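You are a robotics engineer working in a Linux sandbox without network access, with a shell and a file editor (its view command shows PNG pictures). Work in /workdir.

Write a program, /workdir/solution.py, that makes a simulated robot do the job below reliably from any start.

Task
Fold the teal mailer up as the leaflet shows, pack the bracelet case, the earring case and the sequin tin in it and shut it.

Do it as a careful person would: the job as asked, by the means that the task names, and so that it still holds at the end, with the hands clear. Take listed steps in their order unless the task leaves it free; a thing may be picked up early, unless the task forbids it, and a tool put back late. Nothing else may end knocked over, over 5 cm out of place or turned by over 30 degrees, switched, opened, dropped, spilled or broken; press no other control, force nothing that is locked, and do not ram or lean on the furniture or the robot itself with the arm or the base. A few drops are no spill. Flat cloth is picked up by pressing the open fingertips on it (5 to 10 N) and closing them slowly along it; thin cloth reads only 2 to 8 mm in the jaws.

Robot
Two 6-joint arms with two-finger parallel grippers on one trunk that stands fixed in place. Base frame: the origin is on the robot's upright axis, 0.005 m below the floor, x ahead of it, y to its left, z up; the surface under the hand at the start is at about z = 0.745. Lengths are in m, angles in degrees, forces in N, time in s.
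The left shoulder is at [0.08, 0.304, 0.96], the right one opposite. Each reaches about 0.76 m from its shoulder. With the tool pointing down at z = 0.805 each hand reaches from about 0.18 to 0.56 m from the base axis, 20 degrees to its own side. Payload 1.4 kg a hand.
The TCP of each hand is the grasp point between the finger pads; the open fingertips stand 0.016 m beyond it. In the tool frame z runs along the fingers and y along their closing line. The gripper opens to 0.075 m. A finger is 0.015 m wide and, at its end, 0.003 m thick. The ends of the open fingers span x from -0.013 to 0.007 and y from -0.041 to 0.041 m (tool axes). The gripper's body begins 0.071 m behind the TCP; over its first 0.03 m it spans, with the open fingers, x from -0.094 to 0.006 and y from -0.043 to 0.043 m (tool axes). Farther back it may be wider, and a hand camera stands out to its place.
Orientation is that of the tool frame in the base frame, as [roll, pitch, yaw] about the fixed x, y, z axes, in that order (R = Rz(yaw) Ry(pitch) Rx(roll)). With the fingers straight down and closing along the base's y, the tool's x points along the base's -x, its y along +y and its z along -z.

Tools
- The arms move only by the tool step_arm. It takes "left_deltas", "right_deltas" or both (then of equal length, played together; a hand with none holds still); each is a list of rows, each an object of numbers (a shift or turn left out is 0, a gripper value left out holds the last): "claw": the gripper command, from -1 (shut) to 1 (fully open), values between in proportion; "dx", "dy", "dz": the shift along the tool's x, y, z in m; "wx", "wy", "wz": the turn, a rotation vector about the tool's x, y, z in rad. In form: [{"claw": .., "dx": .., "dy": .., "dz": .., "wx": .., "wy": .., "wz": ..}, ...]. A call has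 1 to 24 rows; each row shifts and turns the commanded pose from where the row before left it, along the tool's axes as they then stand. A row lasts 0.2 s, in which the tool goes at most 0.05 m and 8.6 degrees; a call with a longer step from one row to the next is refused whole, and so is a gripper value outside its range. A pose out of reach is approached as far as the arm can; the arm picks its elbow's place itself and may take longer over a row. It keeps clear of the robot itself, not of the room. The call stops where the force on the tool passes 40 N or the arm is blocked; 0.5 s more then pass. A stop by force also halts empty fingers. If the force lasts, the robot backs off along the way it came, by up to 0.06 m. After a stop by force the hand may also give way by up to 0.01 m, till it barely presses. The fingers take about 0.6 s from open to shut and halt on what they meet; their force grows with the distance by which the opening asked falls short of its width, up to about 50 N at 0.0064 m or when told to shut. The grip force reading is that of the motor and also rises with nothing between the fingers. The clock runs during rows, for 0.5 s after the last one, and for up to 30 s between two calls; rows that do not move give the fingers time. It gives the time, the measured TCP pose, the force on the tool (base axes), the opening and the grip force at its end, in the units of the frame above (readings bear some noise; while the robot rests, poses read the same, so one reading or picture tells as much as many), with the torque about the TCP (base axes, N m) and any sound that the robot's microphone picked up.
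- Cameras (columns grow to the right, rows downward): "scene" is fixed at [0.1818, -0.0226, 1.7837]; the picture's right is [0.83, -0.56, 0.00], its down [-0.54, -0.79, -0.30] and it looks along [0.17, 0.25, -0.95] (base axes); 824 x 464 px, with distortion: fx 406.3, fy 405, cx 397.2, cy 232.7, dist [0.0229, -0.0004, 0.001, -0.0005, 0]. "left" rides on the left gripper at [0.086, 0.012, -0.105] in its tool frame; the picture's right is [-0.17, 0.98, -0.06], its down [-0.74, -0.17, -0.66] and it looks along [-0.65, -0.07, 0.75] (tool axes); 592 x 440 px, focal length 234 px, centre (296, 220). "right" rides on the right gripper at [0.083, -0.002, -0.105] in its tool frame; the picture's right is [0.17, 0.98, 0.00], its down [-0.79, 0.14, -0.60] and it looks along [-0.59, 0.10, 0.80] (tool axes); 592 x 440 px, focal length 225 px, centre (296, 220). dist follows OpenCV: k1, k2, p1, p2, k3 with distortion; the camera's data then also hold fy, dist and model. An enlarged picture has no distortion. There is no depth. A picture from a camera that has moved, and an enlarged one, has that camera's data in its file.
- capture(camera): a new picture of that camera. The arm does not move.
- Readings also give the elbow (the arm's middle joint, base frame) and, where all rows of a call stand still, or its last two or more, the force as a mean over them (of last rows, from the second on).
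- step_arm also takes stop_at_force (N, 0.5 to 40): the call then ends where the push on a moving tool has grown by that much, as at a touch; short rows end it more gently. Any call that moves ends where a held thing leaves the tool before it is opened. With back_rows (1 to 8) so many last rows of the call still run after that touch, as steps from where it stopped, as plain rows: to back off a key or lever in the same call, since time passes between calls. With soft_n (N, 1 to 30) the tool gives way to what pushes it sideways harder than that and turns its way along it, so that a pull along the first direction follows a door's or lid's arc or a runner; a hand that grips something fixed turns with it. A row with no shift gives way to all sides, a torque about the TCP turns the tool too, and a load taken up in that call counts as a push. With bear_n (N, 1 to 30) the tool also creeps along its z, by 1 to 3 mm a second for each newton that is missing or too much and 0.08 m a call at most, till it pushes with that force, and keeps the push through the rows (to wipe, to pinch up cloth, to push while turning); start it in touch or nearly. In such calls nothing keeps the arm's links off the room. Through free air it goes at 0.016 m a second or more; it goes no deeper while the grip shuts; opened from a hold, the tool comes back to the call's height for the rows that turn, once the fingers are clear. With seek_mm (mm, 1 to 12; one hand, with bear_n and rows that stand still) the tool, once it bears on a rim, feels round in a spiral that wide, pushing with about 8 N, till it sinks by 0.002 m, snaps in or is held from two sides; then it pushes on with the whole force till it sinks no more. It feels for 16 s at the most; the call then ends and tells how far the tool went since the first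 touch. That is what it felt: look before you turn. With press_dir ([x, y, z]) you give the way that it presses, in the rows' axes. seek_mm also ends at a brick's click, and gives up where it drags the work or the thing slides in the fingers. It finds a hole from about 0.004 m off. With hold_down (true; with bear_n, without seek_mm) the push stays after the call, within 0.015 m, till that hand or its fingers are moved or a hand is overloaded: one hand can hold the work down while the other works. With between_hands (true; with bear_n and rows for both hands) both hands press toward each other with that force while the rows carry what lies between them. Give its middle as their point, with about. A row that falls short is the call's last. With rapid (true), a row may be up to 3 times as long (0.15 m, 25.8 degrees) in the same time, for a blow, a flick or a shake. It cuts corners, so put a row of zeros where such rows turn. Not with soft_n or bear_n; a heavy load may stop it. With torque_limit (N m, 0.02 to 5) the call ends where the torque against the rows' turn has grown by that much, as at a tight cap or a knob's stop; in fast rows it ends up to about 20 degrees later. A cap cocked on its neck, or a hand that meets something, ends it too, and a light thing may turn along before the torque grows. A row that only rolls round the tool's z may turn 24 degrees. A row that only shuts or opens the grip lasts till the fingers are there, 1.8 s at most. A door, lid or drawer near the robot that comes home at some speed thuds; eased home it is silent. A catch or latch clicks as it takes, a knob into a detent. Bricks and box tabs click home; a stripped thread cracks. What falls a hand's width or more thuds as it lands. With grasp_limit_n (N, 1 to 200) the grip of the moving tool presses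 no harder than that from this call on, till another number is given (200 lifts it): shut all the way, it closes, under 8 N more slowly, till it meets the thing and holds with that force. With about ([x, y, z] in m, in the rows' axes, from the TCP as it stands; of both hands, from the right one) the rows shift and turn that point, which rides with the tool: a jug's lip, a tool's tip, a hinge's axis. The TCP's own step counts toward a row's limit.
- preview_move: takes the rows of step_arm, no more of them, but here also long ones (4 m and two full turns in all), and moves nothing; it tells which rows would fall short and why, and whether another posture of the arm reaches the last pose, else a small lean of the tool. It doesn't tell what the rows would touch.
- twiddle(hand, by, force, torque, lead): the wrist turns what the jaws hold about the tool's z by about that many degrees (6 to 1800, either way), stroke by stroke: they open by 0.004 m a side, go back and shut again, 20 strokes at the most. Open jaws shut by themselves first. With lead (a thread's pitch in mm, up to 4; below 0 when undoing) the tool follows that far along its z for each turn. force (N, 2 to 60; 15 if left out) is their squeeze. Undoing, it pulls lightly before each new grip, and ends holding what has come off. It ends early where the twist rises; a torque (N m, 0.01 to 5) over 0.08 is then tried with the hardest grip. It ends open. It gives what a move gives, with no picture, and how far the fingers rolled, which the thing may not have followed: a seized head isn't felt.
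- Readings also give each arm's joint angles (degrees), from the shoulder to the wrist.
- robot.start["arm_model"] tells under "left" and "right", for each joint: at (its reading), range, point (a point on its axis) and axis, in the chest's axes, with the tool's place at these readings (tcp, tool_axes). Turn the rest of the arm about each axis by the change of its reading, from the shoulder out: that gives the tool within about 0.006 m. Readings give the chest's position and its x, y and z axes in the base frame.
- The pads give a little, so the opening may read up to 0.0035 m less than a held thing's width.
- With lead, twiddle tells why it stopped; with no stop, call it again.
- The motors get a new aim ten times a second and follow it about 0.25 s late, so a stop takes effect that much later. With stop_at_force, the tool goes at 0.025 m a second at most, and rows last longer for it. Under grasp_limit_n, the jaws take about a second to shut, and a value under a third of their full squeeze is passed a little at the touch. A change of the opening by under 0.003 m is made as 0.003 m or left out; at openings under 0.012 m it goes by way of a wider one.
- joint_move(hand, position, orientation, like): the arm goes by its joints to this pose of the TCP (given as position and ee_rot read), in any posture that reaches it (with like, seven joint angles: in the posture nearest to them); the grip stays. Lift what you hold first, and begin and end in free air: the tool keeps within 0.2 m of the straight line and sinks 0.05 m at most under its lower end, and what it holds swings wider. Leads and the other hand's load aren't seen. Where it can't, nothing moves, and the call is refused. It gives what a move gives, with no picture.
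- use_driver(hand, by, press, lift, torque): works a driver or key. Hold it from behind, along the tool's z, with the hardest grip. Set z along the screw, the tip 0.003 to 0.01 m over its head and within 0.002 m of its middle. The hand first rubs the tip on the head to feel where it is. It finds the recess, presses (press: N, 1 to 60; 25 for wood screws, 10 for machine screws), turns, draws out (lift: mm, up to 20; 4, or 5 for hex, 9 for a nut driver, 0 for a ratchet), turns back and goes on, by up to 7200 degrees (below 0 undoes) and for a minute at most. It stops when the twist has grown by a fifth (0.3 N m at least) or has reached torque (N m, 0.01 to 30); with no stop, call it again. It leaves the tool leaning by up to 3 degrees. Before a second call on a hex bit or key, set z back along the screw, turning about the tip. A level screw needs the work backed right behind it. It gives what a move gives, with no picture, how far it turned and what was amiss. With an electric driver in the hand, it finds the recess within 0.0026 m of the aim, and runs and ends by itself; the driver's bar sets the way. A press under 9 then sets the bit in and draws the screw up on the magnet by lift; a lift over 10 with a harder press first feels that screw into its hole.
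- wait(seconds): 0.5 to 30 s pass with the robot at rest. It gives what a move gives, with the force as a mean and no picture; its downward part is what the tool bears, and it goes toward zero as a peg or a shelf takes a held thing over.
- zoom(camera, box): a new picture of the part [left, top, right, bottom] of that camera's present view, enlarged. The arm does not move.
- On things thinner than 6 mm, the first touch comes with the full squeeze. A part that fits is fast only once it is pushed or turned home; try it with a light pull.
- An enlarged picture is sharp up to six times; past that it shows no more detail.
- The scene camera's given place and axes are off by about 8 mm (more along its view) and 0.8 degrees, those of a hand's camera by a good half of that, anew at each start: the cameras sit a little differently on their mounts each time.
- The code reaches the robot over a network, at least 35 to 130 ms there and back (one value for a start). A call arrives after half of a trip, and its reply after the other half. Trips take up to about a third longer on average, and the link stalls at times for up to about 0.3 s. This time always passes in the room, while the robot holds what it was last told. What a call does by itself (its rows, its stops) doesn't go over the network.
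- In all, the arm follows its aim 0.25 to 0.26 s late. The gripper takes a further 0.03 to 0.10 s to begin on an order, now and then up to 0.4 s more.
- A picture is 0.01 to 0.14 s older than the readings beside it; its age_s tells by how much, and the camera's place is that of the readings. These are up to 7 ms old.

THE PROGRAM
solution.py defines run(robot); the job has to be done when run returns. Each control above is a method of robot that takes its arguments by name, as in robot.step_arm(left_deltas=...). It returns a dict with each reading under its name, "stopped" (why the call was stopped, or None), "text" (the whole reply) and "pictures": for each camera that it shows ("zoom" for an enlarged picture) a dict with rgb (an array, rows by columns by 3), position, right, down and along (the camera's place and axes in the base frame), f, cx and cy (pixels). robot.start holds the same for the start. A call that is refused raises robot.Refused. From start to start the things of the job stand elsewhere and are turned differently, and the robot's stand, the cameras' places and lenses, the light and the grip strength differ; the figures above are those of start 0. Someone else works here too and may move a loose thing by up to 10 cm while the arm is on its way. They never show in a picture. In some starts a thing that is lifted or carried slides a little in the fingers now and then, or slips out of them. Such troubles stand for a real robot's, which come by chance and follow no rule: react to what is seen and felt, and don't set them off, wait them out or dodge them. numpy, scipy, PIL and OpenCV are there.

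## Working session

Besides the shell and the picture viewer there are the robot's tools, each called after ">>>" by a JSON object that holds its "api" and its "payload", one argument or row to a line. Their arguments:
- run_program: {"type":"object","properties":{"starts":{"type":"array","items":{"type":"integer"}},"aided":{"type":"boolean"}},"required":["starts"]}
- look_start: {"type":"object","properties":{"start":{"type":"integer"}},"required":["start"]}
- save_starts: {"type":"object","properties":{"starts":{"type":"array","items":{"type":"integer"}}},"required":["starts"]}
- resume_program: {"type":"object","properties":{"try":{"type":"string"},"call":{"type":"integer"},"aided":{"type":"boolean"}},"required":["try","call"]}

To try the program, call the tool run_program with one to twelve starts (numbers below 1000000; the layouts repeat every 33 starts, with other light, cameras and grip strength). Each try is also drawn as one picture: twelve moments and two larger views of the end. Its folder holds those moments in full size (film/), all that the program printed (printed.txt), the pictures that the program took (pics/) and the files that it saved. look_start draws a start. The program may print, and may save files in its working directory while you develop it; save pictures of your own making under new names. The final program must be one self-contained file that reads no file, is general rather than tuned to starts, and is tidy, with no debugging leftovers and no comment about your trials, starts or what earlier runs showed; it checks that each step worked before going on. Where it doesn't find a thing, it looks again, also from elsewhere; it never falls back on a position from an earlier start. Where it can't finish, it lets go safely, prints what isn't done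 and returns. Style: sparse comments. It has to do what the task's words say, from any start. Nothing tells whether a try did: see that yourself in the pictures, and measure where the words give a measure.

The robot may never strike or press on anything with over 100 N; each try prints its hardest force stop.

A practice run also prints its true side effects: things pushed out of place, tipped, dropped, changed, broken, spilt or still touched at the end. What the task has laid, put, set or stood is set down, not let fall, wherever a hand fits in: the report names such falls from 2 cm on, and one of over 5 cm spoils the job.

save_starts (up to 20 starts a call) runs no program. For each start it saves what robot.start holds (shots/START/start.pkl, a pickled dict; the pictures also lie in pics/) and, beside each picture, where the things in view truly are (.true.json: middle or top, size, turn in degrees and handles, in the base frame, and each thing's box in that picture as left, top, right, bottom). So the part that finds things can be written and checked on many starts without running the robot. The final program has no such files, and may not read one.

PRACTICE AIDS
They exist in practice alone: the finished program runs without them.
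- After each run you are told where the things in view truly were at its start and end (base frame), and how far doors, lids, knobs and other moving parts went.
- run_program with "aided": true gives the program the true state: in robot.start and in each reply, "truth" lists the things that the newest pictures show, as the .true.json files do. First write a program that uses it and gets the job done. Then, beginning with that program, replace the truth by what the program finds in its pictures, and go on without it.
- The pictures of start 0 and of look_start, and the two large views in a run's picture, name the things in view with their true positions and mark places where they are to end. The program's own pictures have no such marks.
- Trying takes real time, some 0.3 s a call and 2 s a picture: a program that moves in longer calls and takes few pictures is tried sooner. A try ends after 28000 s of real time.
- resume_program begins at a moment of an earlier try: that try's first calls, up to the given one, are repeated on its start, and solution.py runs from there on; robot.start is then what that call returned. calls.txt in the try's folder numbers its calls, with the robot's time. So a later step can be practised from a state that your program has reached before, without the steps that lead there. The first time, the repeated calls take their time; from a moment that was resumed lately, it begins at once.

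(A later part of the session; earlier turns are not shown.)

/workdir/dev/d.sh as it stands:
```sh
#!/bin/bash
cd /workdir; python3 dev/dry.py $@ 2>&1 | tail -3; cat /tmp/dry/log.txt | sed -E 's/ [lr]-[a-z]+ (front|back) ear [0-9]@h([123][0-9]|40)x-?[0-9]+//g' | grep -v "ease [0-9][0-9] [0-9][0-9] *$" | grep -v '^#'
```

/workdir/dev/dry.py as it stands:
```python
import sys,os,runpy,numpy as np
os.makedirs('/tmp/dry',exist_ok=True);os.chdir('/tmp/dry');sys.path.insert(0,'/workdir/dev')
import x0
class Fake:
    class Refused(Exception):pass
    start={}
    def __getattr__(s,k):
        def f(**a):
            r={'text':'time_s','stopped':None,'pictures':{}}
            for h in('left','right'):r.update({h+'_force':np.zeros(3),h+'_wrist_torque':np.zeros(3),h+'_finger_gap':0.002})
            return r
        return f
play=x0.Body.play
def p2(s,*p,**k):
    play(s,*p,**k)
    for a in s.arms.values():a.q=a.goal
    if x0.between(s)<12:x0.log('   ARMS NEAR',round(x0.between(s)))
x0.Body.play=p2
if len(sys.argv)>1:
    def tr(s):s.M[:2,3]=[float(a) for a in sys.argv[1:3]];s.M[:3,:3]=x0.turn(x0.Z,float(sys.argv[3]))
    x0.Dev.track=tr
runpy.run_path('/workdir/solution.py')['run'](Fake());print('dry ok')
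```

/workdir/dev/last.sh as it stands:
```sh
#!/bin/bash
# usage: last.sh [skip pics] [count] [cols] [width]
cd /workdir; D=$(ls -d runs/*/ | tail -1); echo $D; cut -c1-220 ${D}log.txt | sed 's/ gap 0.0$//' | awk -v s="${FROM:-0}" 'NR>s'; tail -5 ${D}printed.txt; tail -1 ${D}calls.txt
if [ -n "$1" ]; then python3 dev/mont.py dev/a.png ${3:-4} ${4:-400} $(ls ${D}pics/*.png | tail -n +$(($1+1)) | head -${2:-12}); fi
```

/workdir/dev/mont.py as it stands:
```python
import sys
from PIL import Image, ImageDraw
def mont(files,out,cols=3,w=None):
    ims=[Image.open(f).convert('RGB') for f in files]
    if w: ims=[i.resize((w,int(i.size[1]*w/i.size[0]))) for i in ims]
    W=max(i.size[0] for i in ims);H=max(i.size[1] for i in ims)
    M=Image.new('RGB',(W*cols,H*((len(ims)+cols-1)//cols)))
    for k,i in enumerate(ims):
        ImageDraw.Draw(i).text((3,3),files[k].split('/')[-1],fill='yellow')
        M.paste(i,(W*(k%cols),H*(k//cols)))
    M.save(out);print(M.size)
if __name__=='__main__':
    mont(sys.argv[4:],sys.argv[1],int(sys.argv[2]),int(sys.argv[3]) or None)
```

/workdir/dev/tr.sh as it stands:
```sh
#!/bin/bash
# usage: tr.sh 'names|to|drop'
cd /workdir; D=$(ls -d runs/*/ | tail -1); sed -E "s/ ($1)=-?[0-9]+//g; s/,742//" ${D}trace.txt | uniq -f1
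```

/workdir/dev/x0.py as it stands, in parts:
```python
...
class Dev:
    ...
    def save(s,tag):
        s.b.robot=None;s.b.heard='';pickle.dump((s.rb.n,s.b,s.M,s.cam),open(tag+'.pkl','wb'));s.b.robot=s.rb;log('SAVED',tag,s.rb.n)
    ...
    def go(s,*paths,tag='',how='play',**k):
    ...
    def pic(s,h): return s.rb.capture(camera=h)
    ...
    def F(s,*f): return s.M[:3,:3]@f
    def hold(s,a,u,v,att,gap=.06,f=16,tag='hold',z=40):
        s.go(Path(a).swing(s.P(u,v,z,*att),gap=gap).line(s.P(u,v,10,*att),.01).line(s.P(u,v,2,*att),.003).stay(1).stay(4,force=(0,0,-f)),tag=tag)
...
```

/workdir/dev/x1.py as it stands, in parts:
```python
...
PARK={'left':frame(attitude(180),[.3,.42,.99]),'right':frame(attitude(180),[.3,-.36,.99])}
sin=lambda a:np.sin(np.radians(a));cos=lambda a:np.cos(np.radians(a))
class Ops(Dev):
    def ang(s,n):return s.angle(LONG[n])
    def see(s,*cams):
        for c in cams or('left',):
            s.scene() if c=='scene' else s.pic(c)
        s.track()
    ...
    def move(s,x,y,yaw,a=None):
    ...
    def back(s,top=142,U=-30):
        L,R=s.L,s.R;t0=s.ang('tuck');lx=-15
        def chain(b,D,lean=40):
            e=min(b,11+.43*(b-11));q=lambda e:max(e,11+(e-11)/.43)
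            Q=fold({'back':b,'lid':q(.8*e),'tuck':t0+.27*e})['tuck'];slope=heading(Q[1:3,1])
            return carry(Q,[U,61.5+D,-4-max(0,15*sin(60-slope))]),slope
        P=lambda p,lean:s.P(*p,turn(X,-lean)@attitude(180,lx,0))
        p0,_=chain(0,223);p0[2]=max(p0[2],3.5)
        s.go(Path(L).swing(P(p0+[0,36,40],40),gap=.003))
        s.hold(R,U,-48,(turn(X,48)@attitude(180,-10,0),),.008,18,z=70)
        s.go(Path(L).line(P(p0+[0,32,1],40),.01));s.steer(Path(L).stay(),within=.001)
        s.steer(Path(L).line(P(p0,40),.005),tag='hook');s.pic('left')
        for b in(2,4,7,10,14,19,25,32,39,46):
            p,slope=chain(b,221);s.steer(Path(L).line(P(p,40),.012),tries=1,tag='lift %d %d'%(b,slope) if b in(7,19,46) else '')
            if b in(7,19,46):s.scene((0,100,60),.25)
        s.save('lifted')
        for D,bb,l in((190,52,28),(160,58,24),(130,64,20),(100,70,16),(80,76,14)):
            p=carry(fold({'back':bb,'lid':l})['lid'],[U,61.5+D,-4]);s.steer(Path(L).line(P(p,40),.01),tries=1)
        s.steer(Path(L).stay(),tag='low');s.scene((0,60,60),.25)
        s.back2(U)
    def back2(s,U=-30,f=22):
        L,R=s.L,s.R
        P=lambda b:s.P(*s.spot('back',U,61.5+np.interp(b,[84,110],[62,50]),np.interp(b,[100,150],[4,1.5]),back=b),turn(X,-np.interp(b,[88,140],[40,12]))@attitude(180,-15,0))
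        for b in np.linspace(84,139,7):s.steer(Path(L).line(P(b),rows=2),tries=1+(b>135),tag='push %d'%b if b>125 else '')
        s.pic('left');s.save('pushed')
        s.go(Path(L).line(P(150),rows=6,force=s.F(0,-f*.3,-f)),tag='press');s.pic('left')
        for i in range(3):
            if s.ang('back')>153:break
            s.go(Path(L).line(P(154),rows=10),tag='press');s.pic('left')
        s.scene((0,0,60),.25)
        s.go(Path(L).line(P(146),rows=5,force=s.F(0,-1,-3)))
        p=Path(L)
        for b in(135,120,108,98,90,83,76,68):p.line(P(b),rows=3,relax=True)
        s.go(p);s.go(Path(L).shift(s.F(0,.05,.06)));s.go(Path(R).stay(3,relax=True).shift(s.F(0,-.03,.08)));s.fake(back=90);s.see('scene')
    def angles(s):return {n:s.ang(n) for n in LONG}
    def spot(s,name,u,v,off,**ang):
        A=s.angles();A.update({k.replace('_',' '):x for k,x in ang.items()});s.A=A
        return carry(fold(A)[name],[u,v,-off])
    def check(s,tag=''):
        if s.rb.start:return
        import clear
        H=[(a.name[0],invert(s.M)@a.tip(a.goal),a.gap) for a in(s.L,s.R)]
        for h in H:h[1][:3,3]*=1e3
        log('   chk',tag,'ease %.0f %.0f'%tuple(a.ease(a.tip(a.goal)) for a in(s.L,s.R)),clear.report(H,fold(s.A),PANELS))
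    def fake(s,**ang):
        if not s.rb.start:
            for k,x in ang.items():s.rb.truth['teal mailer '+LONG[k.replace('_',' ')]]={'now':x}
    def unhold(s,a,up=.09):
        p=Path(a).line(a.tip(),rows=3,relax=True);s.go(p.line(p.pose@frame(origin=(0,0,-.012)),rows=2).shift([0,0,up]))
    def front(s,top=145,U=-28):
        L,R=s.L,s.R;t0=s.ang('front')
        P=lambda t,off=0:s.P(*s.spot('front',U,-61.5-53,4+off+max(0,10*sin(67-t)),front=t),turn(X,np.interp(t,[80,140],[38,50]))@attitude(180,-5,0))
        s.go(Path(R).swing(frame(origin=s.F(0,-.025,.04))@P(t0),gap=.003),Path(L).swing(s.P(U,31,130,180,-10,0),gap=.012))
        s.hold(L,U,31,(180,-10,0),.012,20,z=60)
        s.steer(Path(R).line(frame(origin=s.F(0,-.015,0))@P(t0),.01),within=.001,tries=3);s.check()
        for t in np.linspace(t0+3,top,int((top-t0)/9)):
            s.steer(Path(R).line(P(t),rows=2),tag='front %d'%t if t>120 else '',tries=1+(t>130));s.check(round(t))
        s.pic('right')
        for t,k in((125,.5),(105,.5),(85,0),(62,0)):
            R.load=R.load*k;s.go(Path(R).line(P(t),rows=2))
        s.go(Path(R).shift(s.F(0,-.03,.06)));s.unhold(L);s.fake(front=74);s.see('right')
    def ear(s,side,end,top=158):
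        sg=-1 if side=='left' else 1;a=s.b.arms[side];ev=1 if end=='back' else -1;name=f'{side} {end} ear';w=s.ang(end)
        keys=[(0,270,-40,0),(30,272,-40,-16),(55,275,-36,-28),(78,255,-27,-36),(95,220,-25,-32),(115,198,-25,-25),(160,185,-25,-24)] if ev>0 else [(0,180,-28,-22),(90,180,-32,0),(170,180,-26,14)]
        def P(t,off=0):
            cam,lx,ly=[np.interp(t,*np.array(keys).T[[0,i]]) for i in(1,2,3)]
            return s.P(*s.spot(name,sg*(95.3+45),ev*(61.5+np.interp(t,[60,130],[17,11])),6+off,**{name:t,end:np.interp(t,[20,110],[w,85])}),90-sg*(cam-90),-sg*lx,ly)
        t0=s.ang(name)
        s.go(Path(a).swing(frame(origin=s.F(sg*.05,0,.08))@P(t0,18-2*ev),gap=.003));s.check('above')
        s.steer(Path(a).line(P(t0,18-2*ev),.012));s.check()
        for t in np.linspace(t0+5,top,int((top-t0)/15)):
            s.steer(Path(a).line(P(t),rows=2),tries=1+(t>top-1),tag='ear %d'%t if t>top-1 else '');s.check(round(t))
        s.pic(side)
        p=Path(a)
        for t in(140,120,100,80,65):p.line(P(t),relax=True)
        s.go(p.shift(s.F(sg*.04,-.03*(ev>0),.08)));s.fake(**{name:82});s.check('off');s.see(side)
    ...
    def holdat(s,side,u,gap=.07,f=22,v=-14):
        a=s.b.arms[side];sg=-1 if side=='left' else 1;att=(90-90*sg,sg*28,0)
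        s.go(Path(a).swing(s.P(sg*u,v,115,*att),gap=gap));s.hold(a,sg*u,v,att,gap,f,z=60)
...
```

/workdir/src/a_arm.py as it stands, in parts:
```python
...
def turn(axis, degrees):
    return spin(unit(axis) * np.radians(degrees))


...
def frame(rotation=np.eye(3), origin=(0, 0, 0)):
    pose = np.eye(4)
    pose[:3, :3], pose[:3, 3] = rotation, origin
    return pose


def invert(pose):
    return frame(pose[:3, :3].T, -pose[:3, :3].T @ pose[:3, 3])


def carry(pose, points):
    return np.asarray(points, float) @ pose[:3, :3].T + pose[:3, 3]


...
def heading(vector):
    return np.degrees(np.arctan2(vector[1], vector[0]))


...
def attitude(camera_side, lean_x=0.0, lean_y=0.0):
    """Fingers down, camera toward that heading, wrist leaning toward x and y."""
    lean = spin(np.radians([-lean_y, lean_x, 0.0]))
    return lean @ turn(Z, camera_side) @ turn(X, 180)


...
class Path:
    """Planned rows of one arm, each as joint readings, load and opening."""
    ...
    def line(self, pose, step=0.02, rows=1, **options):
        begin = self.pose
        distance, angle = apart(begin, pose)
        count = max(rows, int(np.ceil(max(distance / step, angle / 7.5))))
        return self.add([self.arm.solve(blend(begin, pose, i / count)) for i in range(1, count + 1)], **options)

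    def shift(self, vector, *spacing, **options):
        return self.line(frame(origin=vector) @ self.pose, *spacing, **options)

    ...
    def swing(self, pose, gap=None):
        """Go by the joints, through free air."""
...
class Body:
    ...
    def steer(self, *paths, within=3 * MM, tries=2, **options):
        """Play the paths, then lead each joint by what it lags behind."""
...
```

```bash
cd /workdir; dev/last.sh
```

```text
runs/052_start12/
  #136 381,198,742 y5 F=34 Li=32 Lt=1 T=17
#139 lean 48 -10 f 18 r at-30,-37,6 err-2,-2,-4 F-2,-3,20 g 6.8 0.1
#145 lean 48 -10 f 22 r at-30,-37,6 err-2,-1,-6 F-4,-6,25 g 6.4 0.1
STUCK [0.376, 0.193, 0.749]
#150 pull r at-31,-39,18 err3,-1,-8 F5,6,-7 g 7.8 0.2
[0.38, 0.196, 0.742] 0
#151 pull r at-31,-39,30 err1,-4,-15 F5,5,-7 g 7.8 1.0
[0.379, 0.192, 0.745] 3
#152 pull r at-31,-39,42 err-0,-7,-21 F4,5,-8 g 7.8 0.5
[0.377, 0.189, 0.749] 6
#156 lean 48 -10 f 26 r at-30,-37,6 err-3,-5,-8 F-3,-1,25 g 6.2 0.0
STUCK [0.368, 0.179, 0.746]
#161 pull r at-33,-40,18 err4,-1,-7 F4,6,-6 g 7.6 0.0
[0.373, 0.185, 0.743] 0
#162 pull r at-33,-40,30 err1,-4,-14 F3,3,-6 g 7.8 0.2
[0.371, 0.181, 0.746] 3
#163 pull r at-33,-40,42 err-0,-7,-19 F2,5,-9 g 7.8 0.2
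[0.37, 0.178, 0.75] 7
164 315.6 s step_arm
```

```bash
cd /workdir
python3 - <<'E'
s=open('/workdir/dev/x1.py').read()
s=s.replace("s.hold(R,U,-48,(turn(X,48)@attitude(180,-10,0),),.008,18,z=70)","s.hold(R,U,-40,(turn(X,48)@attitude(180,0,0),),.008,14,z=70)")
a=s.index("    def back2(");b=s.index("    def angles(s)")
s=s[:a]+'''    def wallP(s,end,U,t,lean,side,lx,r=50,off=0):
        ev=1 if end=='back' else -1
        return s.P(*s.spot(end,U,ev*(61.5+r),off+np.interp(t,[100,150],[4,1.5])+max(0,10*sin(67-t)),**{end:t}),turn(X,-ev*lean)@attitude(side,lx,0))
    def crease(s,a,end,P,goal=156,f=16):
        ev=1 if end=='back' else -1
        for i in range(14):
            p=carry(invert(s.M),a.tip()[:3,3])*1e3;t=heading([ev*p[1]-61.5,p[2]])
            if i:log('   tip angle %.0f true %.0f'%(t,s.ang(end)))
            if i and t>goal-2 or i>1 and not s.rb.start:break
            t=np.clip(t+3,143,goal);g=f+min(i*.6,4)
            s.go(Path(a).line(P(t),rows=5,force=s.F(0,-ev*g*sin(t)*.7,g*cos(t))),tag='press')
        s.pic(a.name)
        s.go(Path(a).line(P(148),rows=5,force=s.F(0,-ev,-3)))
        p=Path(a)
        for t in(135,120,108,98,90,83,76,68):p.line(P(t),rows=3,relax=True)
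        s.go(p);s.go(Path(a).shift(s.F(0,ev*.04,.06)));s.fake(**{end:90,'left %s ear'%end:-28,'right %s ear'%end:-28})
    def back2(s,U=-30):
        L,R=s.L,s.R
        P=lambda b:s.wallP('back',U,b,np.interp(b,[88,140],[40,28]),180,-12,np.interp(b,[84,110],[62,50]))
        for b in np.linspace(84,137,7):s.steer(Path(L).line(P(b),rows=2),tries=1,tag='push %d'%b if b>125 else '')
        s.crease(L,'back',P);s.unhold(R);s.see('scene')
'''+s[b:]
a=s.index("    def front(s");b=s.index("    def ear(s")
s=s[:a]+'''    def front(s,U=30):
        L,R=s.L,s.R;t0=s.ang('front')
        P=lambda t:s.wallP('front',U,t,np.interp(t,[80,140],[38,30]),0,5,np.interp(t,[84,110],[53,50]))
        s.go(Path(L).swing(s.P(-160,0,110,0,-5,-5),gap=.05));s.go(Path(R).swing(frame(origin=s.F(0,-.025,.04))@P(t0),gap=.003))
        s.hold(L,-148,26,(0,-5,-3),.05,22,z=60)
        s.steer(Path(R).line(frame(origin=s.F(0,-.015,0))@P(t0),.01),within=.001,tries=3);s.check()
        for t in np.linspace(t0+3,137,int((137-t0)/9)):
            s.steer(Path(R).line(P(t),rows=2),tag='front %d'%t if t>120 else '',tries=1);s.check(round(t))
        s.crease(R,'front',P);s.see('right')
'''+s[b:]
open('/workdir/dev/x1.py','w').write(s)
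E
cat > solution.py <<'E'
import sys;sys.path.insert(0,'/workdir/dev')
from x1 import *
def run(robot):
    s=d=Ops(robot,'038_start12/moved.pkl');L,R,F=d.L,d.R,d.F
    d.fake(front=34,tuck=17,left_inner=30,right_inner=11);d.rb.truth['teal mailer tuck flap']={'now':17}
    d.back();d.fake(lid=-5,front=28)
    d.go(Path(R).swing(PARK['right']))
    d.go(Path(L).swing(d.P(-60,170,280,180,-10,10)).swing(d.P(-60,-60,280,180,-10,0)));d.see('left');d.save('back')
    d.move(.41,.11,-90);d.save('moved')
    if not robot.start:d.M[0,3]+=.02
    d.front();d.save('front')
E
dev/d.sh | head -30
```

```text
dry ok
SAVED lifted 154
   ARMS NEAR 8
   tip angle 141 true 0
   ARMS NEAR 7
   tip angle 142 true 0
   ARMS NEAR 4
SAVED back 179
move (12.6, 25, 180, -12, 62, 62)
SAVED moved 189
   chk  ease 27 9 
   tip angle 141 true 28
   tip angle 142 true 28
   ARMS NEAR 11
SAVED front 213
```

>>> {"api": "resume_program", "payload": {
  "try": "038_start12",
  "call": 134,
  "aided": true
}}

```text
start 12: the program ran to its end; ended at 330 s after 87 calls; force stops 0; side effects: mailer left side is still touched; picture: runs/053_start12/film.png
truly, at the start (base frame, m): teal mailer middle [0.4, 0.095, 0.742], turned -98.0 degrees; bracelet case middle [0.498, -0.207, 0.758], turned 96.0 degrees; teal mailer inside top [0.404, 0.094, 0.744], turned -98.0 degrees; earring case middle [0.388, -0.193, 0.758], turned 134.0 degrees; sequin tin middle [0.317, -0.218, 0.758], turned -92.0 degrees; teal mailer front wall middle [0.308, 0.107, 0.742], turned to 0.0 degrees (shut 90.0, open 0.0); teal mailer left front ear middle [0.326, 0.228, 0.742], turned to -0.0 degrees (shut 90.0, open 0.0); teal mailer right front ear middle [0.293, -0.014, 0.742], turned to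 -0.0 degrees (shut 90.0, open 0.0); teal mailer left outer wall middle [0.418, 0.223, 0.742], turned to 0.0 degrees (shut 90.0, open 0.0); teal mailer right outer wall middle [0.383, -0.034, 0.742], turned to 0.0 degrees (shut 90.0, open 0.0); teal mailer back wall middle [0.492, 0.082, 0.742], turned to -0.0 degrees (shut 90.0, open 0.0); teal mailer left wall top middle [0.422, 0.258, 0.742], turned to 0.0 degrees (shut 90.0, open 0.0); teal mailer right wall top middle [0.378, -0.069, 0.742], turned to 0.0 degrees (shut 90.0, open 0.0); teal mailer right inner wall middle [0.373, -0.103, 0.742], turned to 0.0 degrees (shut 90.0, open 0.0); order board middle [0.418, -0.208, 0.745], turned -89.0 degrees; teal mailer left inner wall middle [0.427, 0.292, 0.742], turned to 0.0 degrees (shut 90.0, open 0.0)
truly, at the end (base frame, m): teal mailer middle [0.444, 0.114, 0.742], turned -81.0 degrees; bracelet case middle [0.498, -0.207, 0.758], turned 96.0 degrees; teal mailer inside top [0.448, 0.115, 0.744], turned -81.0 degrees; earring case middle [0.388, -0.193, 0.758], turned 134.0 degrees; sequin tin middle [0.317, -0.218, 0.758], turned -92.0 degrees; teal mailer left outer wall middle [0.424, 0.242, 0.742], turned to -0.0 degrees (shut 90.0, open 0.0); teal mailer left wall top middle [0.419, 0.277, 0.742], turned to 0.8 degrees (shut 90.0, open 0.0); teal mailer left inner wall middle [0.414, 0.306, 0.759], turned to 31.9 degrees (shut 90.0, open 0.0); teal mailer left back ear middle [0.505, 0.242, 0.771], turned to -34.5 degrees (shut 90.0, open 0.0); teal mailer left front ear middle [0.358, 0.225, 0.772], turned to -1.5 degrees (shut 90.0, open 0.0); teal mailer left lid wing middle [0.509, 0.236, 0.864], turned to 0.2 degrees (shut 90.0, open 0.0); teal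 mailer front wall middle [0.377, 0.104, 0.773], turned to 78.9 degrees (shut 90.0, open 0.0); teal mailer back wall middle [0.508, 0.124, 0.774], turned to 84.0 degrees (shut 90.0, open 0.0); teal mailer right front ear middle [0.395, -0.017, 0.772], turned to -1.5 degrees (shut 90.0, open 0.0); teal mailer lid middle [0.526, 0.127, 0.863], turned to -8.3 degrees (shut 90.0, open 0.0); teal mailer right outer wall middle [0.464, -0.015, 0.742], turned to -0.0 degrees (shut 90.0, open 0.0)
truly, parts that move: teal mailer front wall turns from 90 (shut) to 0 (open) degrees: 0 at the start, 0 to 142.7 on the way, 78.9 at the end; teal mailer left front ear turns from 90 (shut) to 0 (open) degrees: -0 at the start, -11.8 to -0 on the way, -1.5 at the end; teal mailer right front ear turns from 90 (shut) to 0 (open) degrees: -0 at the start, -11.7 to -0 on the way, -1.5 at the end; teal mailer left outer wall turns from 90 (shut) to 0 (open) degrees: 0 at the start, 0 to 2 on the way, -0 at the end; teal mailer right outer wall turns from 90 (shut) to 0 (open) degrees: 0 at the start, 0 to 0.7 on the way, -0 at the end; teal mailer back wall turns from 90 (shut) to 0 (open) degrees: -0 at the start, -0 to 159.1 on the way, 84 at the end; teal mailer left wall top turns from 90 (shut) to 0 (open) degrees: 0 at the start, 0 to 0.8 on the way, 0.8 at the end; teal mailer right wall top turns from 90 (shut) to 0 (open) degrees: 0 at the start, 0 to 0.2 on the way, 0.2 at the end
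```

```bash
cd /workdir; dev/last.sh
```

```text
runs/053_start12/
#137 hold r at-30,-40,2 err2,3,1 F-2,-3,16 g 6.8 0.0
#142 hook l at-30,287,3 err2,11,0 F-1,6,1 g 2.0 0.1
  #143 381,199,742 y5 F=31 Li=32 Lt=1 T=17
#146 lift 7 31 l at-30,279,44 err5,1,-2 F3,9,-1 g 2.0 0.1
  #147 381,198,742 y5 F=31 L=6 Lt=1 T=41
#150 lift 19 52 l at-30,252,109 err-3,-5,0 F2,4,-2 g 2.2 0.1
  #151 381,198,744 y5 t2 B=15 F=31 L=13 Lt=1 T=28
#155 lift 46 103 l at-30,121,201 err0,-1,2 F2,4,1 g 2.2 0.1
  #156 381,198,742 y5 B=63 F=30 L=13 Lo=1 Lt=1 Ro=1 T=24
SAVED lifted 156
#163 low l at-30,81,78 err0,1,-3 F0,3,0 g 2.2 0.1
  #164 381,198,742 y5 B=78 F=30 L=10 Lo=1 Lt=1 T=19
#170 push 128 l at-30,33,41 err-2,3,-3 F2,4,0 g 2.2 0.1
  #171 !! the right forearm leant on something, up to 8 N
#171 push 137 l at-30,26,36 err-2,5,-2 F-2,6,7 g 2.2 0.0
  #172 !! the right forearm leant on something, up to 8 N
#172 press l at-30,23,32 err-2,2,-4 F-0,11,17 g 2.2 0.0
   tip angle 143 true 144
  #173 !! the right forearm leant on something, up to 6 N
#173 press l at-30,21,29 err-2,2,-4 F-0,11,17 g 2.2 0.0
   tip angle 147 true 148
  #174 !! the right forearm leant on something, up to 6 N
#174 press l at-30,19,26 err-3,2,-5 F-0,11,19 g 2.2 0.0
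   tip angle 152 true 152
#175 press l at-30,17,23 err-3,2,-6 F1,9,19 g 2.2 0.0
   tip angle 158 true 159
  #176 381,198,742 y5 B=159 F=30 L=-28 Lbe=-71 Lt=1 Rbe=-71 T=9
  #177 !! the right forearm leant on something, up to 8 N
  #178 !! the right forearm leant on something, up to 8 N
  #181 379,194,742 y5 B=89 F=29 L=-8 Lbe=-35 Lt=1 T=19
  #184 379,194,742 y5 B=89 F=29 L=-8 Lbe=-35 Li=32 Lt=1 T=19
SAVED back 184
move (12.6, 25, 180, -12, 62, 62)
#188 around l at25,-103,19 err-0,-0,-1 F1,-1,1 g 32.2 0.0
  #189 379,194,742 y5 B=89 F=29 L=-8 Lt=1 Rbe=-35 Ri=11
#190 grip l at25,-81,36 err1,5,2 F3,-4,1 g 2.8 30.1
  #191 378,200,742 y5 B=86 F=59 L=-8 Rbe=-35 Ri=11
#193 carried l at-59,-111,40 err4,-2,4 F-1,0,2 g 2.8 30.9
  #194 416,115,745 y-89 t3 B=86 F=55 L=-8 Rbe=-35 Ri=11
  #196 421,116,742 y-89 B=84 F=35 L=-8 Lt=1 Rbe=-34
SAVED moved 196
#200 hold l at-148,26,2 err-3,-4,-3 F0,0,23 g 49.6 0.1
#213 front 127 r at30,-33,41 err-3,-0,4 F8,-8,3 g 3.2 0.0
#214 front 137 r at30,-26,36 err-5,3,6 F6,-7,2 g 3.2 0.0
#215 press r at30,-23,32 err-7,14,-3 F1,-5,9 g 3.6 0.1
   tip angle 151 true 138
#216 press r at30,-17,23 err-8,11,2 F4,-8,14 g 3.6 1.5
   tip angle 156 true 142
  #217 444,114,742 y-81 B=84 F=143 L=-8 Lbe=-34 Lfe=-12 Li=32 Lt=1 Rfe=-12
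  #221 444,114,742 y-81 B=84 F=79 L=-8 Lbe=-34 Lfe=-2 Li=32 Lt=1 Rfe=-2
SAVED front 221
221 330.2 s capture
```

```bash
cd /workdir
python3 - <<'E'
s=open('/workdir/dev/x1.py').read()
s=s.replace("force=s.F(0,-ev*g*sin(t)*.7,g*cos(t)))","force=s.F(0,-ev*g*.15,-g))").replace("def front(s,U=30)","def front(s,U=-22)").replace("goal=156,f=16","goal=156,f=14")
s=s.replace("for t in(140,120,100,80,65):p.line(P(t),relax=True)","for t in(140,125,110,98,88,78,65):p.line(P(t),rows=2,relax=True)")
open('/workdir/dev/x1.py','w').write(s)
E
cat > solution.py <<'E'
import sys;sys.path.insert(0,'/workdir/dev')
from x1 import *
def run(robot):
    s=d=Ops(robot,'053_start12/moved.pkl');L,R,F=d.L,d.R,d.F
    d.fake(front=35,tuck=17,left_inner=30,right_inner=11,back=84,lid=-8,left_back_ear=-34,right_back_ear=-34)
    d.front();d.save('front')
    d.go(Path(R).swing(d.P(150,-90,150,0,15,-10)).swing(d.P(200,0,150,270,25,0)));d.see('right')
    d.ear('right','back');d.ear('right','front');d.save('ears1')
E
dev/d.sh | head -30
```

```text
dry ok
   chk  ease 27 5 
   tip angle 141 true 35
   tip angle 142 true 35
SAVED front 219
   chk 125 ease 27 52 r-right back ear 4@h52x8
SAVED ears1 255
```

>>> {"api": "resume_program", "payload": {
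  "try": "053_start12",
  "call": 196,
  "aided": true
}}

```text
start 12: the program crashed; ended at 339 s after 29 calls; force stops 0; side effects: mailer left side is still touched; picture: runs/054_start12/film.png
truly, at the start (base frame, m): teal mailer middle [0.4, 0.095, 0.742], turned -98.0 degrees; bracelet case middle [0.498, -0.207, 0.758], turned 96.0 degrees; teal mailer inside top [0.404, 0.094, 0.744], turned -98.0 degrees; earring case middle [0.388, -0.193, 0.758], turned 134.0 degrees; sequin tin middle [0.317, -0.218, 0.758], turned -92.0 degrees; teal mailer front wall middle [0.308, 0.107, 0.742], turned to 0.0 degrees (shut 90.0, open 0.0); teal mailer left front ear middle [0.326, 0.228, 0.742], turned to -0.0 degrees (shut 90.0, open 0.0); teal mailer right front ear middle [0.293, -0.014, 0.742], turned to -0.0 degrees (shut 90.0, open 0.0); teal mailer left outer wall middle [0.418, 0.223, 0.742], turned to 0.0 degrees (shut 90.0, open 0.0); teal mailer right outer wall middle [0.383, -0.034, 0.742], turned to 0.0 degrees (shut 90.0, open 0.0); teal mailer back wall middle [0.492, 0.082, 0.742], turned to -0.0 degrees (shut 90.0, open 0.0); teal mailer left wall top middle [0.422, 0.258, 0.742], turned to 0.0 degrees (shut 90.0, open 0.0); teal mailer right wall top middle [0.378, -0.069, 0.742], turned to 0.0 degrees (shut 90.0, open 0.0); teal mailer right inner wall middle [0.373, -0.103, 0.742], turned to 0.0 degrees (shut 90.0, open 0.0); order board middle [0.418, -0.208, 0.745], turned -89.0 degrees; teal mailer left inner wall middle [0.427, 0.292, 0.742], turned to 0.0 degrees (shut 90.0, open 0.0)
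truly, at the end (base frame, m): teal mailer middle [0.432, 0.114, 0.742], turned -85.0 degrees; bracelet case middle [0.498, -0.207, 0.758], turned 96.0 degrees; teal mailer inside top [0.436, 0.114, 0.744], turned -85.0 degrees; earring case middle [0.388, -0.193, 0.758], turned 134.0 degrees; sequin tin middle [0.317, -0.218, 0.758], turned -92.0 degrees; teal mailer left wall top middle [0.419, 0.278, 0.742], turned to 0.7 degrees (shut 90.0, open 0.0); teal mailer left outer wall middle [0.421, 0.243, 0.742], turned to -0.0 degrees (shut 90.0, open 0.0); teal mailer left inner wall middle [0.416, 0.307, 0.759], turned to 31.9 degrees (shut 90.0, open 0.0); teal mailer left back ear middle [0.502, 0.237, 0.771], turned to -34.5 degrees (shut 90.0, open 0.0); teal mailer left front ear middle [0.353, 0.23, 0.772], turned to -11.6 degrees (shut 90.0, open 0.0); teal mailer left lid wing middle [0.506, 0.23, 0.864], turned to 0.2 degrees (shut 90.0, open 0.0); teal mailer right lid wing middle [0.523, 0.01, 0.864], turned to 0.1 degrees (shut 90.0, open 0.0); teal mailer back wall middle [0.496, 0.119, 0.774], turned to 84.0 degrees (shut 90.0, open 0.0); teal mailer right inner wall middle [0.447, -0.084, 0.748], turned to 11.0 degrees (shut 90.0, open 0.0); teal mailer right wall top middle [0.445, -0.051, 0.742], turned to 0.2 degrees (shut 90.0, open 0.0); teal mailer front wall middle [0.368, 0.109, 0.773], turned to 86.1 degrees (shut 90.0, open 0.0)
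truly, parts that move: teal mailer front wall turns from 90 (shut) to 0 (open) degrees: 0 at the start, 0 to 148.9 on the way, 86.1 at the end; teal mailer left front ear turns from 90 (shut) to 0 (open) degrees: -0 at the start, -28.7 to -0 on the way, -11.6 at the end; teal mailer right front ear turns from 90 (shut) to 0 (open) degrees: -0 at the start, -28.7 to -0 on the way, -11.6 at the end; teal mailer left outer wall turns from 90 (shut) to 0 (open) degrees: 0 at the start, 0 to 1.9 on the way, -0 at the end; teal mailer right outer wall turns from 90 (shut) to 0 (open) degrees: 0 at the start, 0 to 0.7 on the way, -0 at the end; teal mailer back wall turns from 90 (shut) to 0 (open) degrees: -0 at the start, -0 to 159.1 on the way, 84 at the end; teal mailer left wall top turns from 90 (shut) to 0 (open) degrees: 0 at the start, 0 to 0.7 on the way, 0.7 at the end; teal mailer right wall top turns from 90 (shut) to 0 (open) degrees: 0 at the start, 0 to 0.2 on the way, 0.2 at the end
Traceback (most recent call last):
  File "solution.py", line 8, in run
    d.ear('right','back');d.ear('right','front');d.save('ears1')
    ~~~~~^^^^^^^^^^^^^^^^
  File "/workdir/dev/x1.py", line 150, in ear
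    s.go(Path(a).swing(frame(origin=s.F(sg*.05,0,.08))@P(t0,18-2*ev),gap=.003));s.check('above')
         ~~~~~~~~~~~~~^^^^^^^^^^^^^^^^^^^^^^^^^^^^^^^^^^^^^^^^^^^^^^^^^^^^^^^^
  File "a_arm", line 256, in swing
  File "a_arm", line 179, in solve
x0.OutOfReach: the right hand cannot reach [0.553, -0.046, 0.833]
```

```bash
cd /workdir; dev/last.sh;  dev/tr.sh 'Li|Ri|Lt|Lbe|Lfe|T|L' | tail -42 | paste -sd'|'
```

```text
runs/054_start12/
#200 hold l at-148,26,2 err-1,-4,-3 F-1,1,22 g 49.6 0.0
#213 front 127 r at-22,-33,41 err-3,1,4 F7,-8,1 g 3.2 0.0
#214 front 137 r at-22,-26,36 err-2,2,4 F6,-6,1 g 3.2 0.1
#215 press r at-22,-23,32 err-1,3,-2 F6,-8,14 g 3.6 1.1
   tip angle 145 true 141
#216 press r at-22,-20,28 err-2,2,-2 F4,-8,15 g 3.6 1.9
   tip angle 150 true 145
#217 press r at-22,-18,24 err-1,1,-1 F1,-6,15 g 3.6 1.5
   tip angle 152 true 147
#218 press r at-22,-17,22 err-2,0,-0 F-1,-6,17 g 3.4 0.0
   tip angle 154 true 149
  #219 432,114,742 y-85 B=84 F=149 L=-8 Lbe=-34 Lfe=-29 Li=32 Lt=1 Rfe=-29
  #223 432,114,742 y-85 B=84 F=86 L=-8 Lbe=-34 Lfe=-12 Li=32 Lt=1 Rfe=-12
SAVED front 223
  #225 432,114,742 y-85 B=84 F=86 Lbe=-34 Lfe=-12 Li=32 Lt=1 Ri=11
    s.go(Path(a).swing(frame(origin=s.F(sg*.05,0,.08))@P(t0,18-2*ev),gap=.003));s.check('above')
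         ~~~~~~~~~~~~~^^^^^^^^^^^^^^^^^^^^^^^^^^^^^^^^^^^^^^^^^^^^^^^^^^^^^^^^
  File "a_arm", line 256, in swing
  File "a_arm", line 179, in solve
x0.OutOfReach: the right hand cannot reach [0.553, -0.046, 0.833]
225 339.4 s capture
#197 421,116 y-89 B=84 F=35|#198 421,116 y-89 B=84 F=35 Rbe=-34|#199 421,116 y-89 B=84 F=35|#204 421,116 y-89 B=84 F=36|#205 421,116 y-89 B=84 F=42|#206 421,116 y-89 B=84 F=52|#207 424,115,745 y-88 t2 B=84 F=63 Lo=2|#208 426,115,745 y-87 t2 B=84 F=64 Lo=2|#209 431,114 y-86 B=84 F=74|#210 431,114 y-86 B=84 F=89|#211 431,114 y-86 B=84 F=97 Rbe=-34|#212 432,114 y-85 B=84 F=110 Rbe=-34|#213 432,114 y-85 B=84 F=119 Rbe=-34|#214 432,114 y-85 B=84 F=130 Rbe=-34|#215 432,114 y-85 B=84 F=141 Rbe=-34 Rfe=-6|#216 432,114 y-85 B=84 F=145 Rbe=-34 Rfe=-16|#217 432,114 y-85 B=84 F=147 Rbe=-34 Rfe=-24|#218 432,114 y-85 B=84 F=149 Rbe=-34 Rfe=-28|#219 432,114 y-85 B=84 F=149 Rfe=-29|#220 432,114 y-85 B=84 F=146 Rfe=-27|#221 432,114 y-85 B=84 F=86 Rfe=-12|#224 432,114 y-85 B=84 F=86
```

```bash
cd /workdir
python3 - <<'E'
s=open('/workdir/dev/x1.py').read()
s=s.replace("keys=[(0,270,-40,0),","keys=[(0,270,-40,-8),")
open('/workdir/dev/x1.py','w').write(s)
E
cat > solution.py <<'E'
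import sys;sys.path.insert(0,'/workdir/dev')
from x1 import *
def run(robot):
    s=d=Ops(robot,'054_start12/front.pkl');L,R,F=d.L,d.R,d.F
    d.fake(front=86,tuck=17,left_inner=30,right_inner=11,back=84,lid=-8,left_back_ear=-34,right_back_ear=-34,left_front_ear=-12,right_front_ear=-12)
    d.rb.truth['teal mailer right back ear']={'now':-34};d.rb.truth['teal mailer right front ear']={'now':-12}
    d.go(Path(R).swing(d.P(150,-90,150,0,15,-10)).swing(d.P(200,0,150,270,25,0)));d.see('right')
    d.ear('right','back');d.ear('right','front');d.unhold(L);d.go(Path(L).swing(d.P(-220,-30,150,270,-25,0)))
    d.holdat('right',135);d.save('ears1')
    d.ear('left','back');d.ear('left','front');d.save('ears2')
E
dev/d.sh | head -30
```

```text
dry ok
   chk 125 ease 27 45 r-right back ear 4@h52x8
SAVED ears1 262
   chk  ease 9 57 
   chk 125 ease 41 57 l-left back ear 4@h52x8
SAVED ears2 295
```

>>> {"api": "resume_program", "payload": {
  "try": "054_start12",
  "call": 223,
  "aided": true
}}

```text
start 12: the program ran to its end; ended at 441 s after 77 calls; force stops 0; side effects: mailer right side is still touched; picture: runs/055_start12/film.png
truly, at the start (base frame, m): teal mailer middle [0.4, 0.095, 0.742], turned -98.0 degrees; bracelet case middle [0.498, -0.207, 0.758], turned 96.0 degrees; teal mailer inside top [0.404, 0.094, 0.744], turned -98.0 degrees; earring case middle [0.388, -0.193, 0.758], turned 134.0 degrees; sequin tin middle [0.317, -0.218, 0.758], turned -92.0 degrees; teal mailer front wall middle [0.308, 0.107, 0.742], turned to 0.0 degrees (shut 90.0, open 0.0); teal mailer left front ear middle [0.326, 0.228, 0.742], turned to -0.0 degrees (shut 90.0, open 0.0); teal mailer right front ear middle [0.293, -0.014, 0.742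], turned to -0.0 degrees (shut 90.0, open 0.0); teal mailer left outer wall middle [0.418, 0.223, 0.742], turned to 0.0 degrees (shut 90.0, open 0.0); teal mailer right outer wall middle [0.383, -0.034, 0.742], turned to 0.0 degrees (shut 90.0, open 0.0); teal mailer back wall middle [0.492, 0.082, 0.742], turned to -0.0 degrees (shut 90.0, open 0.0); teal mailer left wall top middle [0.422, 0.258, 0.742], turned to 0.0 degrees (shut 90.0, open 0.0); teal mailer right wall top middle [0.378, -0.069, 0.742], turned to 0.0 degrees (shut 90.0, open 0.0); teal mailer right inner wall middle [0.373, -0.103, 0.742], turned to 0.0 degrees (shut 90.0, open 0.0); order board middle [0.418, -0.208, 0.745], turned -89.0 degrees; teal mailer left inner wall middle [0.427, 0.292, 0.742], turned to 0.0 degrees (shut 90.0, open 0.0)
truly, at the end (base frame, m): teal mailer middle [0.473, 0.14, 0.742], turned -86.0 degrees; bracelet case middle [0.498, -0.207, 0.758], turned 96.0 degrees; teal mailer inside top [0.477, 0.14, 0.744], turned -86.0 degrees; earring case middle [0.388, -0.193, 0.758], turned 134.0 degrees; sequin tin middle [0.317, -0.218, 0.758], turned -92.0 degrees; teal mailer right outer wall middle [0.483, 0.01, 0.742], turned to -0.0 degrees (shut 90.0, open 0.0); teal mailer right wall top middle [0.485, -0.025, 0.742], turned to 1.1 degrees (shut 90.0, open 0.0); teal mailer right inner wall middle [0.488, -0.058, 0.749], turned to 10.9 degrees (shut 90.0, open 0.0); teal mailer right back ear middle [0.52, 0.045, 0.777], turned to 84.9 degrees (shut 90.0, open 0.0); teal mailer right front ear middle [0.409, 0.012, 0.77], turned to -1.6 degrees (shut 90.0, open 0.0); teal mailer left front ear middle [0.42, 0.227, 0.78], turned to 98.3 degrees (shut 90.0, open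 0.0); teal mailer left inner wall middle [0.459, 0.333, 0.759], turned to 31.8 degrees (shut 90.0, open 0.0); teal mailer left wall top middle [0.461, 0.304, 0.742], turned to 1.0 degrees (shut 90.0, open 0.0); teal mailer left outer wall middle [0.464, 0.269, 0.742], turned to 0.0 degrees (shut 90.0, open 0.0); teal mailer right lid wing middle [0.573, 0.036, 0.862], turned to 0.1 degrees (shut 90.0, open 0.0); teal mailer front wall middle [0.401, 0.134, 0.771], turned to 68.8 degrees (shut 90.0, open 0.0)
truly, parts that move: teal mailer front wall turns from 90 (shut) to 0 (open) degrees: 0 at the start, 0 to 148.9 on the way, 68.8 at the end; teal mailer left front ear turns from 90 (shut) to 0 (open) degrees: -0 at the start, -28.7 to 172 on the way, 98.3 at the end; teal mailer right front ear turns from 90 (shut) to 0 (open) degrees: -0 at the start, -28.7 to 33 on the way, -1.6 at the end; teal mailer left outer wall turns from 90 (shut) to 0 (open) degrees: 0 at the start, -8.9 to 2.5 on the way, 0 at the end; teal mailer right outer wall turns from 90 (shut) to 0 (open) degrees: 0 at the start, -9.9 to 2.2 on the way, -0 at the end; teal mailer back wall turns from 90 (shut) to 0 (open) degrees: -0 at the start, -0 to 92.4 on the way, 80.2 at the end; teal mailer left wall top turns from 90 (shut) to 0 (open) degrees: 0 at the start, 0 to 3.1 on the way, 1 at the end; teal mailer right wall top turns from 90 (shut) to 0 (open) degrees: 0 at the start, 0 to 2 on the way, 1.1 at the end
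```

```bash
cd /workdir; dev/last.sh;  dev/tr.sh 'Li|Ri|Lt|T|L' | sed -E 's/ 43[0-9],11[0-9] y-8[0-9]//' | tail -70 | paste -sd'|'
```

```text
runs/055_start12/
  #225 432,114,742 y-85 B=84 F=86 Lbe=-34 Lfe=-12 Li=32 Lt=1 Ri=11
#240 ear 158 r at56,40,13 err0,-2,-2 F4,-5,1 g 3.4 0.0
  #241 431,114,742 y-86 B=82 F=86 Lbe=-34 Lfe=-12 Li=32 Lt=1 Rbe=160
  #243 431,114,742 y-86 Lbe=-34 Lfe=-12 Li=32 Lt=1 Rbe=85 Rfe=-12 Ri=11
#257 ear 158 r at56,-40,13 err13,12,4 F22,1,10 g 3.6 0.5
  #258 448,154,746 y-77 t2 F=115 Lbe=-34 Lfe=-12 Li=32 Lo=2 Lt=1 Rbe=85 Rfe=19 Ri=11 Ro=-8 Rt=2
  #260 448,154,742 y-77 B=84 Lbe=-34 Lfe=-12 Li=32 Lt=1 Rfe=15 Ri=11 Rt=1
#264 hold r at135,-14,2 err1,-2,-3 F0,0,23 g 70.2 0.1
SAVED ears1 264
#279 ear 158 l at-56,40,13 err-1,-2,-2 F-2,-3,2 g 3.0 0.2
  #280 447,154,742 y-78 B=82 F=82 Lbe=156 Lfe=-12 Lt=1 Rbe=85 Rfe=9 Ri=11 Rt=1
  #282 447,154,742 y-78 Lbe=83 Lfe=-12 Li=32 Lt=1 Rbe=85 Rfe=10 Ri=11 Rt=1
#297 ear 158 l at-56,-40,13 err5,8,4 F0,0,3 g 2.8 0.0
  #298 473,140,742 y-86 F=59 Lbe=83 Lfe=172 Li=32 Lt=1 Rbe=85 Rfe=-2 Ri=11 Rt=1
  #300 473,140,742 y-86 F=69 Lfe=98 Li=32 Lt=1 Rbe=85 Rfe=-2 Ri=11 Rt=1
SAVED ears2 300
300 440.6 s capture
#224 B=84 F=86 Lbe=-34 Lfe=-12|#226 B=84 Lbe=-34 Lfe=-12 Rbe=-34|#227 Lbe=-34 Lfe=-12 Rbe=-34|#228 Lbe=-34 Lfe=-12 Rbe=-10|#229 Lbe=-34 Lfe=-12|#230 Lbe=-34 Lfe=-12 Rbe=11|#231 Lbe=-34 Lfe=-12 Rbe=23|#232 Lbe=-34 Lfe=-12 Rbe=34 Rfe=-12|#233 Lbe=-34 Lfe=-12 Rbe=50 Rfe=-12|#234 Lbe=-34 Lfe=-12 Rbe=69 Rfe=-12|#235 Lbe=-34 Lfe=-12 Rbe=82 Rfe=-12|#236 B=92 Lbe=-34 Lfe=-12 Rbe=115 Rfe=-12|#237 B=92 Lbe=-34 Lfe=-12 Rbe=132 Rfe=-12|#238 B=89 F=86 Lbe=-34 Lfe=-12 Rbe=145 Rfe=-12|#239 B=84 F=86 Lbe=-34 Lfe=-12 Rbe=160|#240 B=82 F=86 Lbe=-34 Lfe=-12 Rbe=160|#242 Lbe=-34 Lfe=-12 Rbe=85 Rfe=-12|#244 B=81 Lbe=-34 Lfe=-12 Rfe=-12|#245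 F=86 Lbe=-34 Lfe=-12 Rfe=-12|#246 Lbe=-34 Lfe=-12 Rbe=85 Rfe=-6|#247 Lbe=-34 Lfe=-12 Rbe=85 Rfe=5|#248 Lbe=-34 Lfe=-12 Rbe=85 Rfe=19|#249 Lbe=-34 Lfe=-12 Rbe=85 Rfe=30 Ro=-1|#250 437,115,744 y-83 t1 Lbe=-34 Lfe=-12 Lo=1 Rbe=85 Rfe=31 Ro=-4|#251 443,118,745 y-81 t2 Lbe=-34 Lfe=-12 Lo=2 Rbe=85 Rfe=32 Ro=-7 Rt=1|#252 453,124,746 y-77 t2 Lbe=-34 Lfe=-12 Lo=2 Rbe=85 Rfe=33 Ro=-9 Rt=2|#253 459,129,746 y-75 t2 F=108 Lbe=-34 Lfe=-12 Lo=2 Rbe=85 Rfe=28 Ro=-8 Rt=1|#254 461,131,746 y-74 t3 F=111 Lbe=-34 Lfe=-12 Lo=2 Rbe=85 Rfe=28 Ro=-10 Rt=1|#255 461,140,746 y-73 t2 F=112 Lbe=-34 Lfe=-12 Lo=2 Rbe=85 Rfe=24 Ro=-9 Rt=2|#256 449,154,746 y-76 t2 F=115 Lbe=-34 Lfe=-12 Lo=2 Rbe=85 Rfe=19 Ro=-8 Rt=2|#257 448,154,746 y-77 t2 F=115 Lbe=-34 Lfe=-12 Lo=2 Rbe=85 Rfe=19 Ro=-8 Rt=2|#259 448,154 y-77 B=84 Lbe=-34 Lfe=-12 Rfe=15 Rt=1|#261 448,154 y-77 Lbe=-34 Lfe=-12 Rfe=15 Rt=1|#262 448,154 y-77 Lfe=-12 Rbe=85 Rfe=15 Rt=1|#264 447,154 y-78 B=84 F=82 Lfe=-12 Rbe=85 Rfe=9 Rt=1|#265 447,154 y-78 F=82 Lbe=-34 Rbe=85 Rfe=9 Rt=1|#266 447,154 y-78 B=84 Lbe=-31 Rbe=85 Rfe=9 Rt=1|#267 447,154 y-78 B=83 Lbe=-11 Rbe=85 Rfe=9 Rt=1|#268 447,154 y-78 Lbe=1 Rbe=85 Rfe=9 Rt=1|#269 447,154 y-78 Lbe=16 Lfe=-12 Rbe=85 Rfe=9 Rt=1|#270 447,154 y-78 Lbe=27 Lfe=-12 Rbe=85 Rfe=9 Rt=1|#271 447,154 y-78 Lbe=38 Lfe=-12 Rbe=85 Rfe=9 Rt=1|#272 447,154 y-78 Lbe=56 Lfe=-12 Rbe=85 Rfe=9 Rt=1|#273 447,154 y-78 Lbe=74 Lfe=-12 Rbe=85 Rfe=9 Rt=1|#274 447,154 y-78 Lbe=92 Lfe=-12 Rbe=85 Rfe=9 Rt=1|#275 447,154 y-78 B=92 Lbe=116 Lfe=-12 Rbe=85 Rfe=9 Rt=1|#276 447,154 y-78 B=92 Lbe=129 Lfe=-12 Rbe=85 Rfe=9 Rt=1|#277 447,154 y-78 B=91 F=82 Lbe=141 Lfe=-12 Rbe=85 Rfe=9 Rt=1|#278 447,154 y-78 B=86 F=82 Lbe=154 Lfe=-12 Rbe=85 Rfe=9 Rt=1|#279 447,154 y-78 B=82 F=82 Lbe=156 Lfe=-12 Rbe=85 Rfe=9 Rt=1|#281 447,154 y-78 Lbe=83 Lfe=-12 Rbe=85 Rfe=10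 Rt=1|#283 447,154 y-78 F=82 Lfe=-12 Rbe=85 Rfe=10 Rt=1|#286 447,154 y-78 F=82 Lbe=83 Lfe=-2 Rbe=85 Rfe=10 Rt=1|#287 447,154 y-78 Lbe=83 Lfe=9 Rbe=85 Rfe=8 Rt=1|#288 447,154 y-78 F=89 Lbe=83 Lfe=18 Rbe=85 Rfe=4 Rt=1|#289 447,154,743 y-78 t1 F=95 Lbe=83 Lfe=35 Lo=-1 Rbe=85 Rfe=-4 Ro=1 Rt=1|#290 448,154,744 y-78 t1 F=96 Lbe=83 Lfe=47 Lo=-4 Rbe=85 Rfe=-7 Ro=1 Rt=1|#291 453,153,745 y-80 t2 F=99 Lbe=83 Lfe=48 Lo=-8 Rbe=85 Rfe=-12 Ro=2 Rt=1|#292 469,147,746 y-85 t2 F=100 Lbe=83 Lfe=49 Lo=-9 Rbe=85 Rfe=-15 Ro=2 Rt=1|#293 477,139,745 y-87 t2 F=97 Lbe=83 Lfe=53 Lo=-6 Rbe=85 Rfe=-11 Ro=2 Rt=1|#294 476,139 y-87 B=80 F=75 Lbe=83 Lfe=172 Rbe=85 Rfe=-2 Rt=1|#295 475,139 y-86 B=80 F=72 Lbe=83 Lfe=172 Rbe=85 Rfe=-2 Rt=1|#296 473,140 y-86 F=64 Lbe=83 Lfe=172 Rbe=85 Rfe=-2 Rt=1|#297 473,140 y-86 F=59 Lbe=83 Lfe=172 Rbe=85 Rfe=-2 Rt=1|#299 473,140 y-86 F=69 Lfe=98 Rbe=85 Rfe=-2 Rt=1
```

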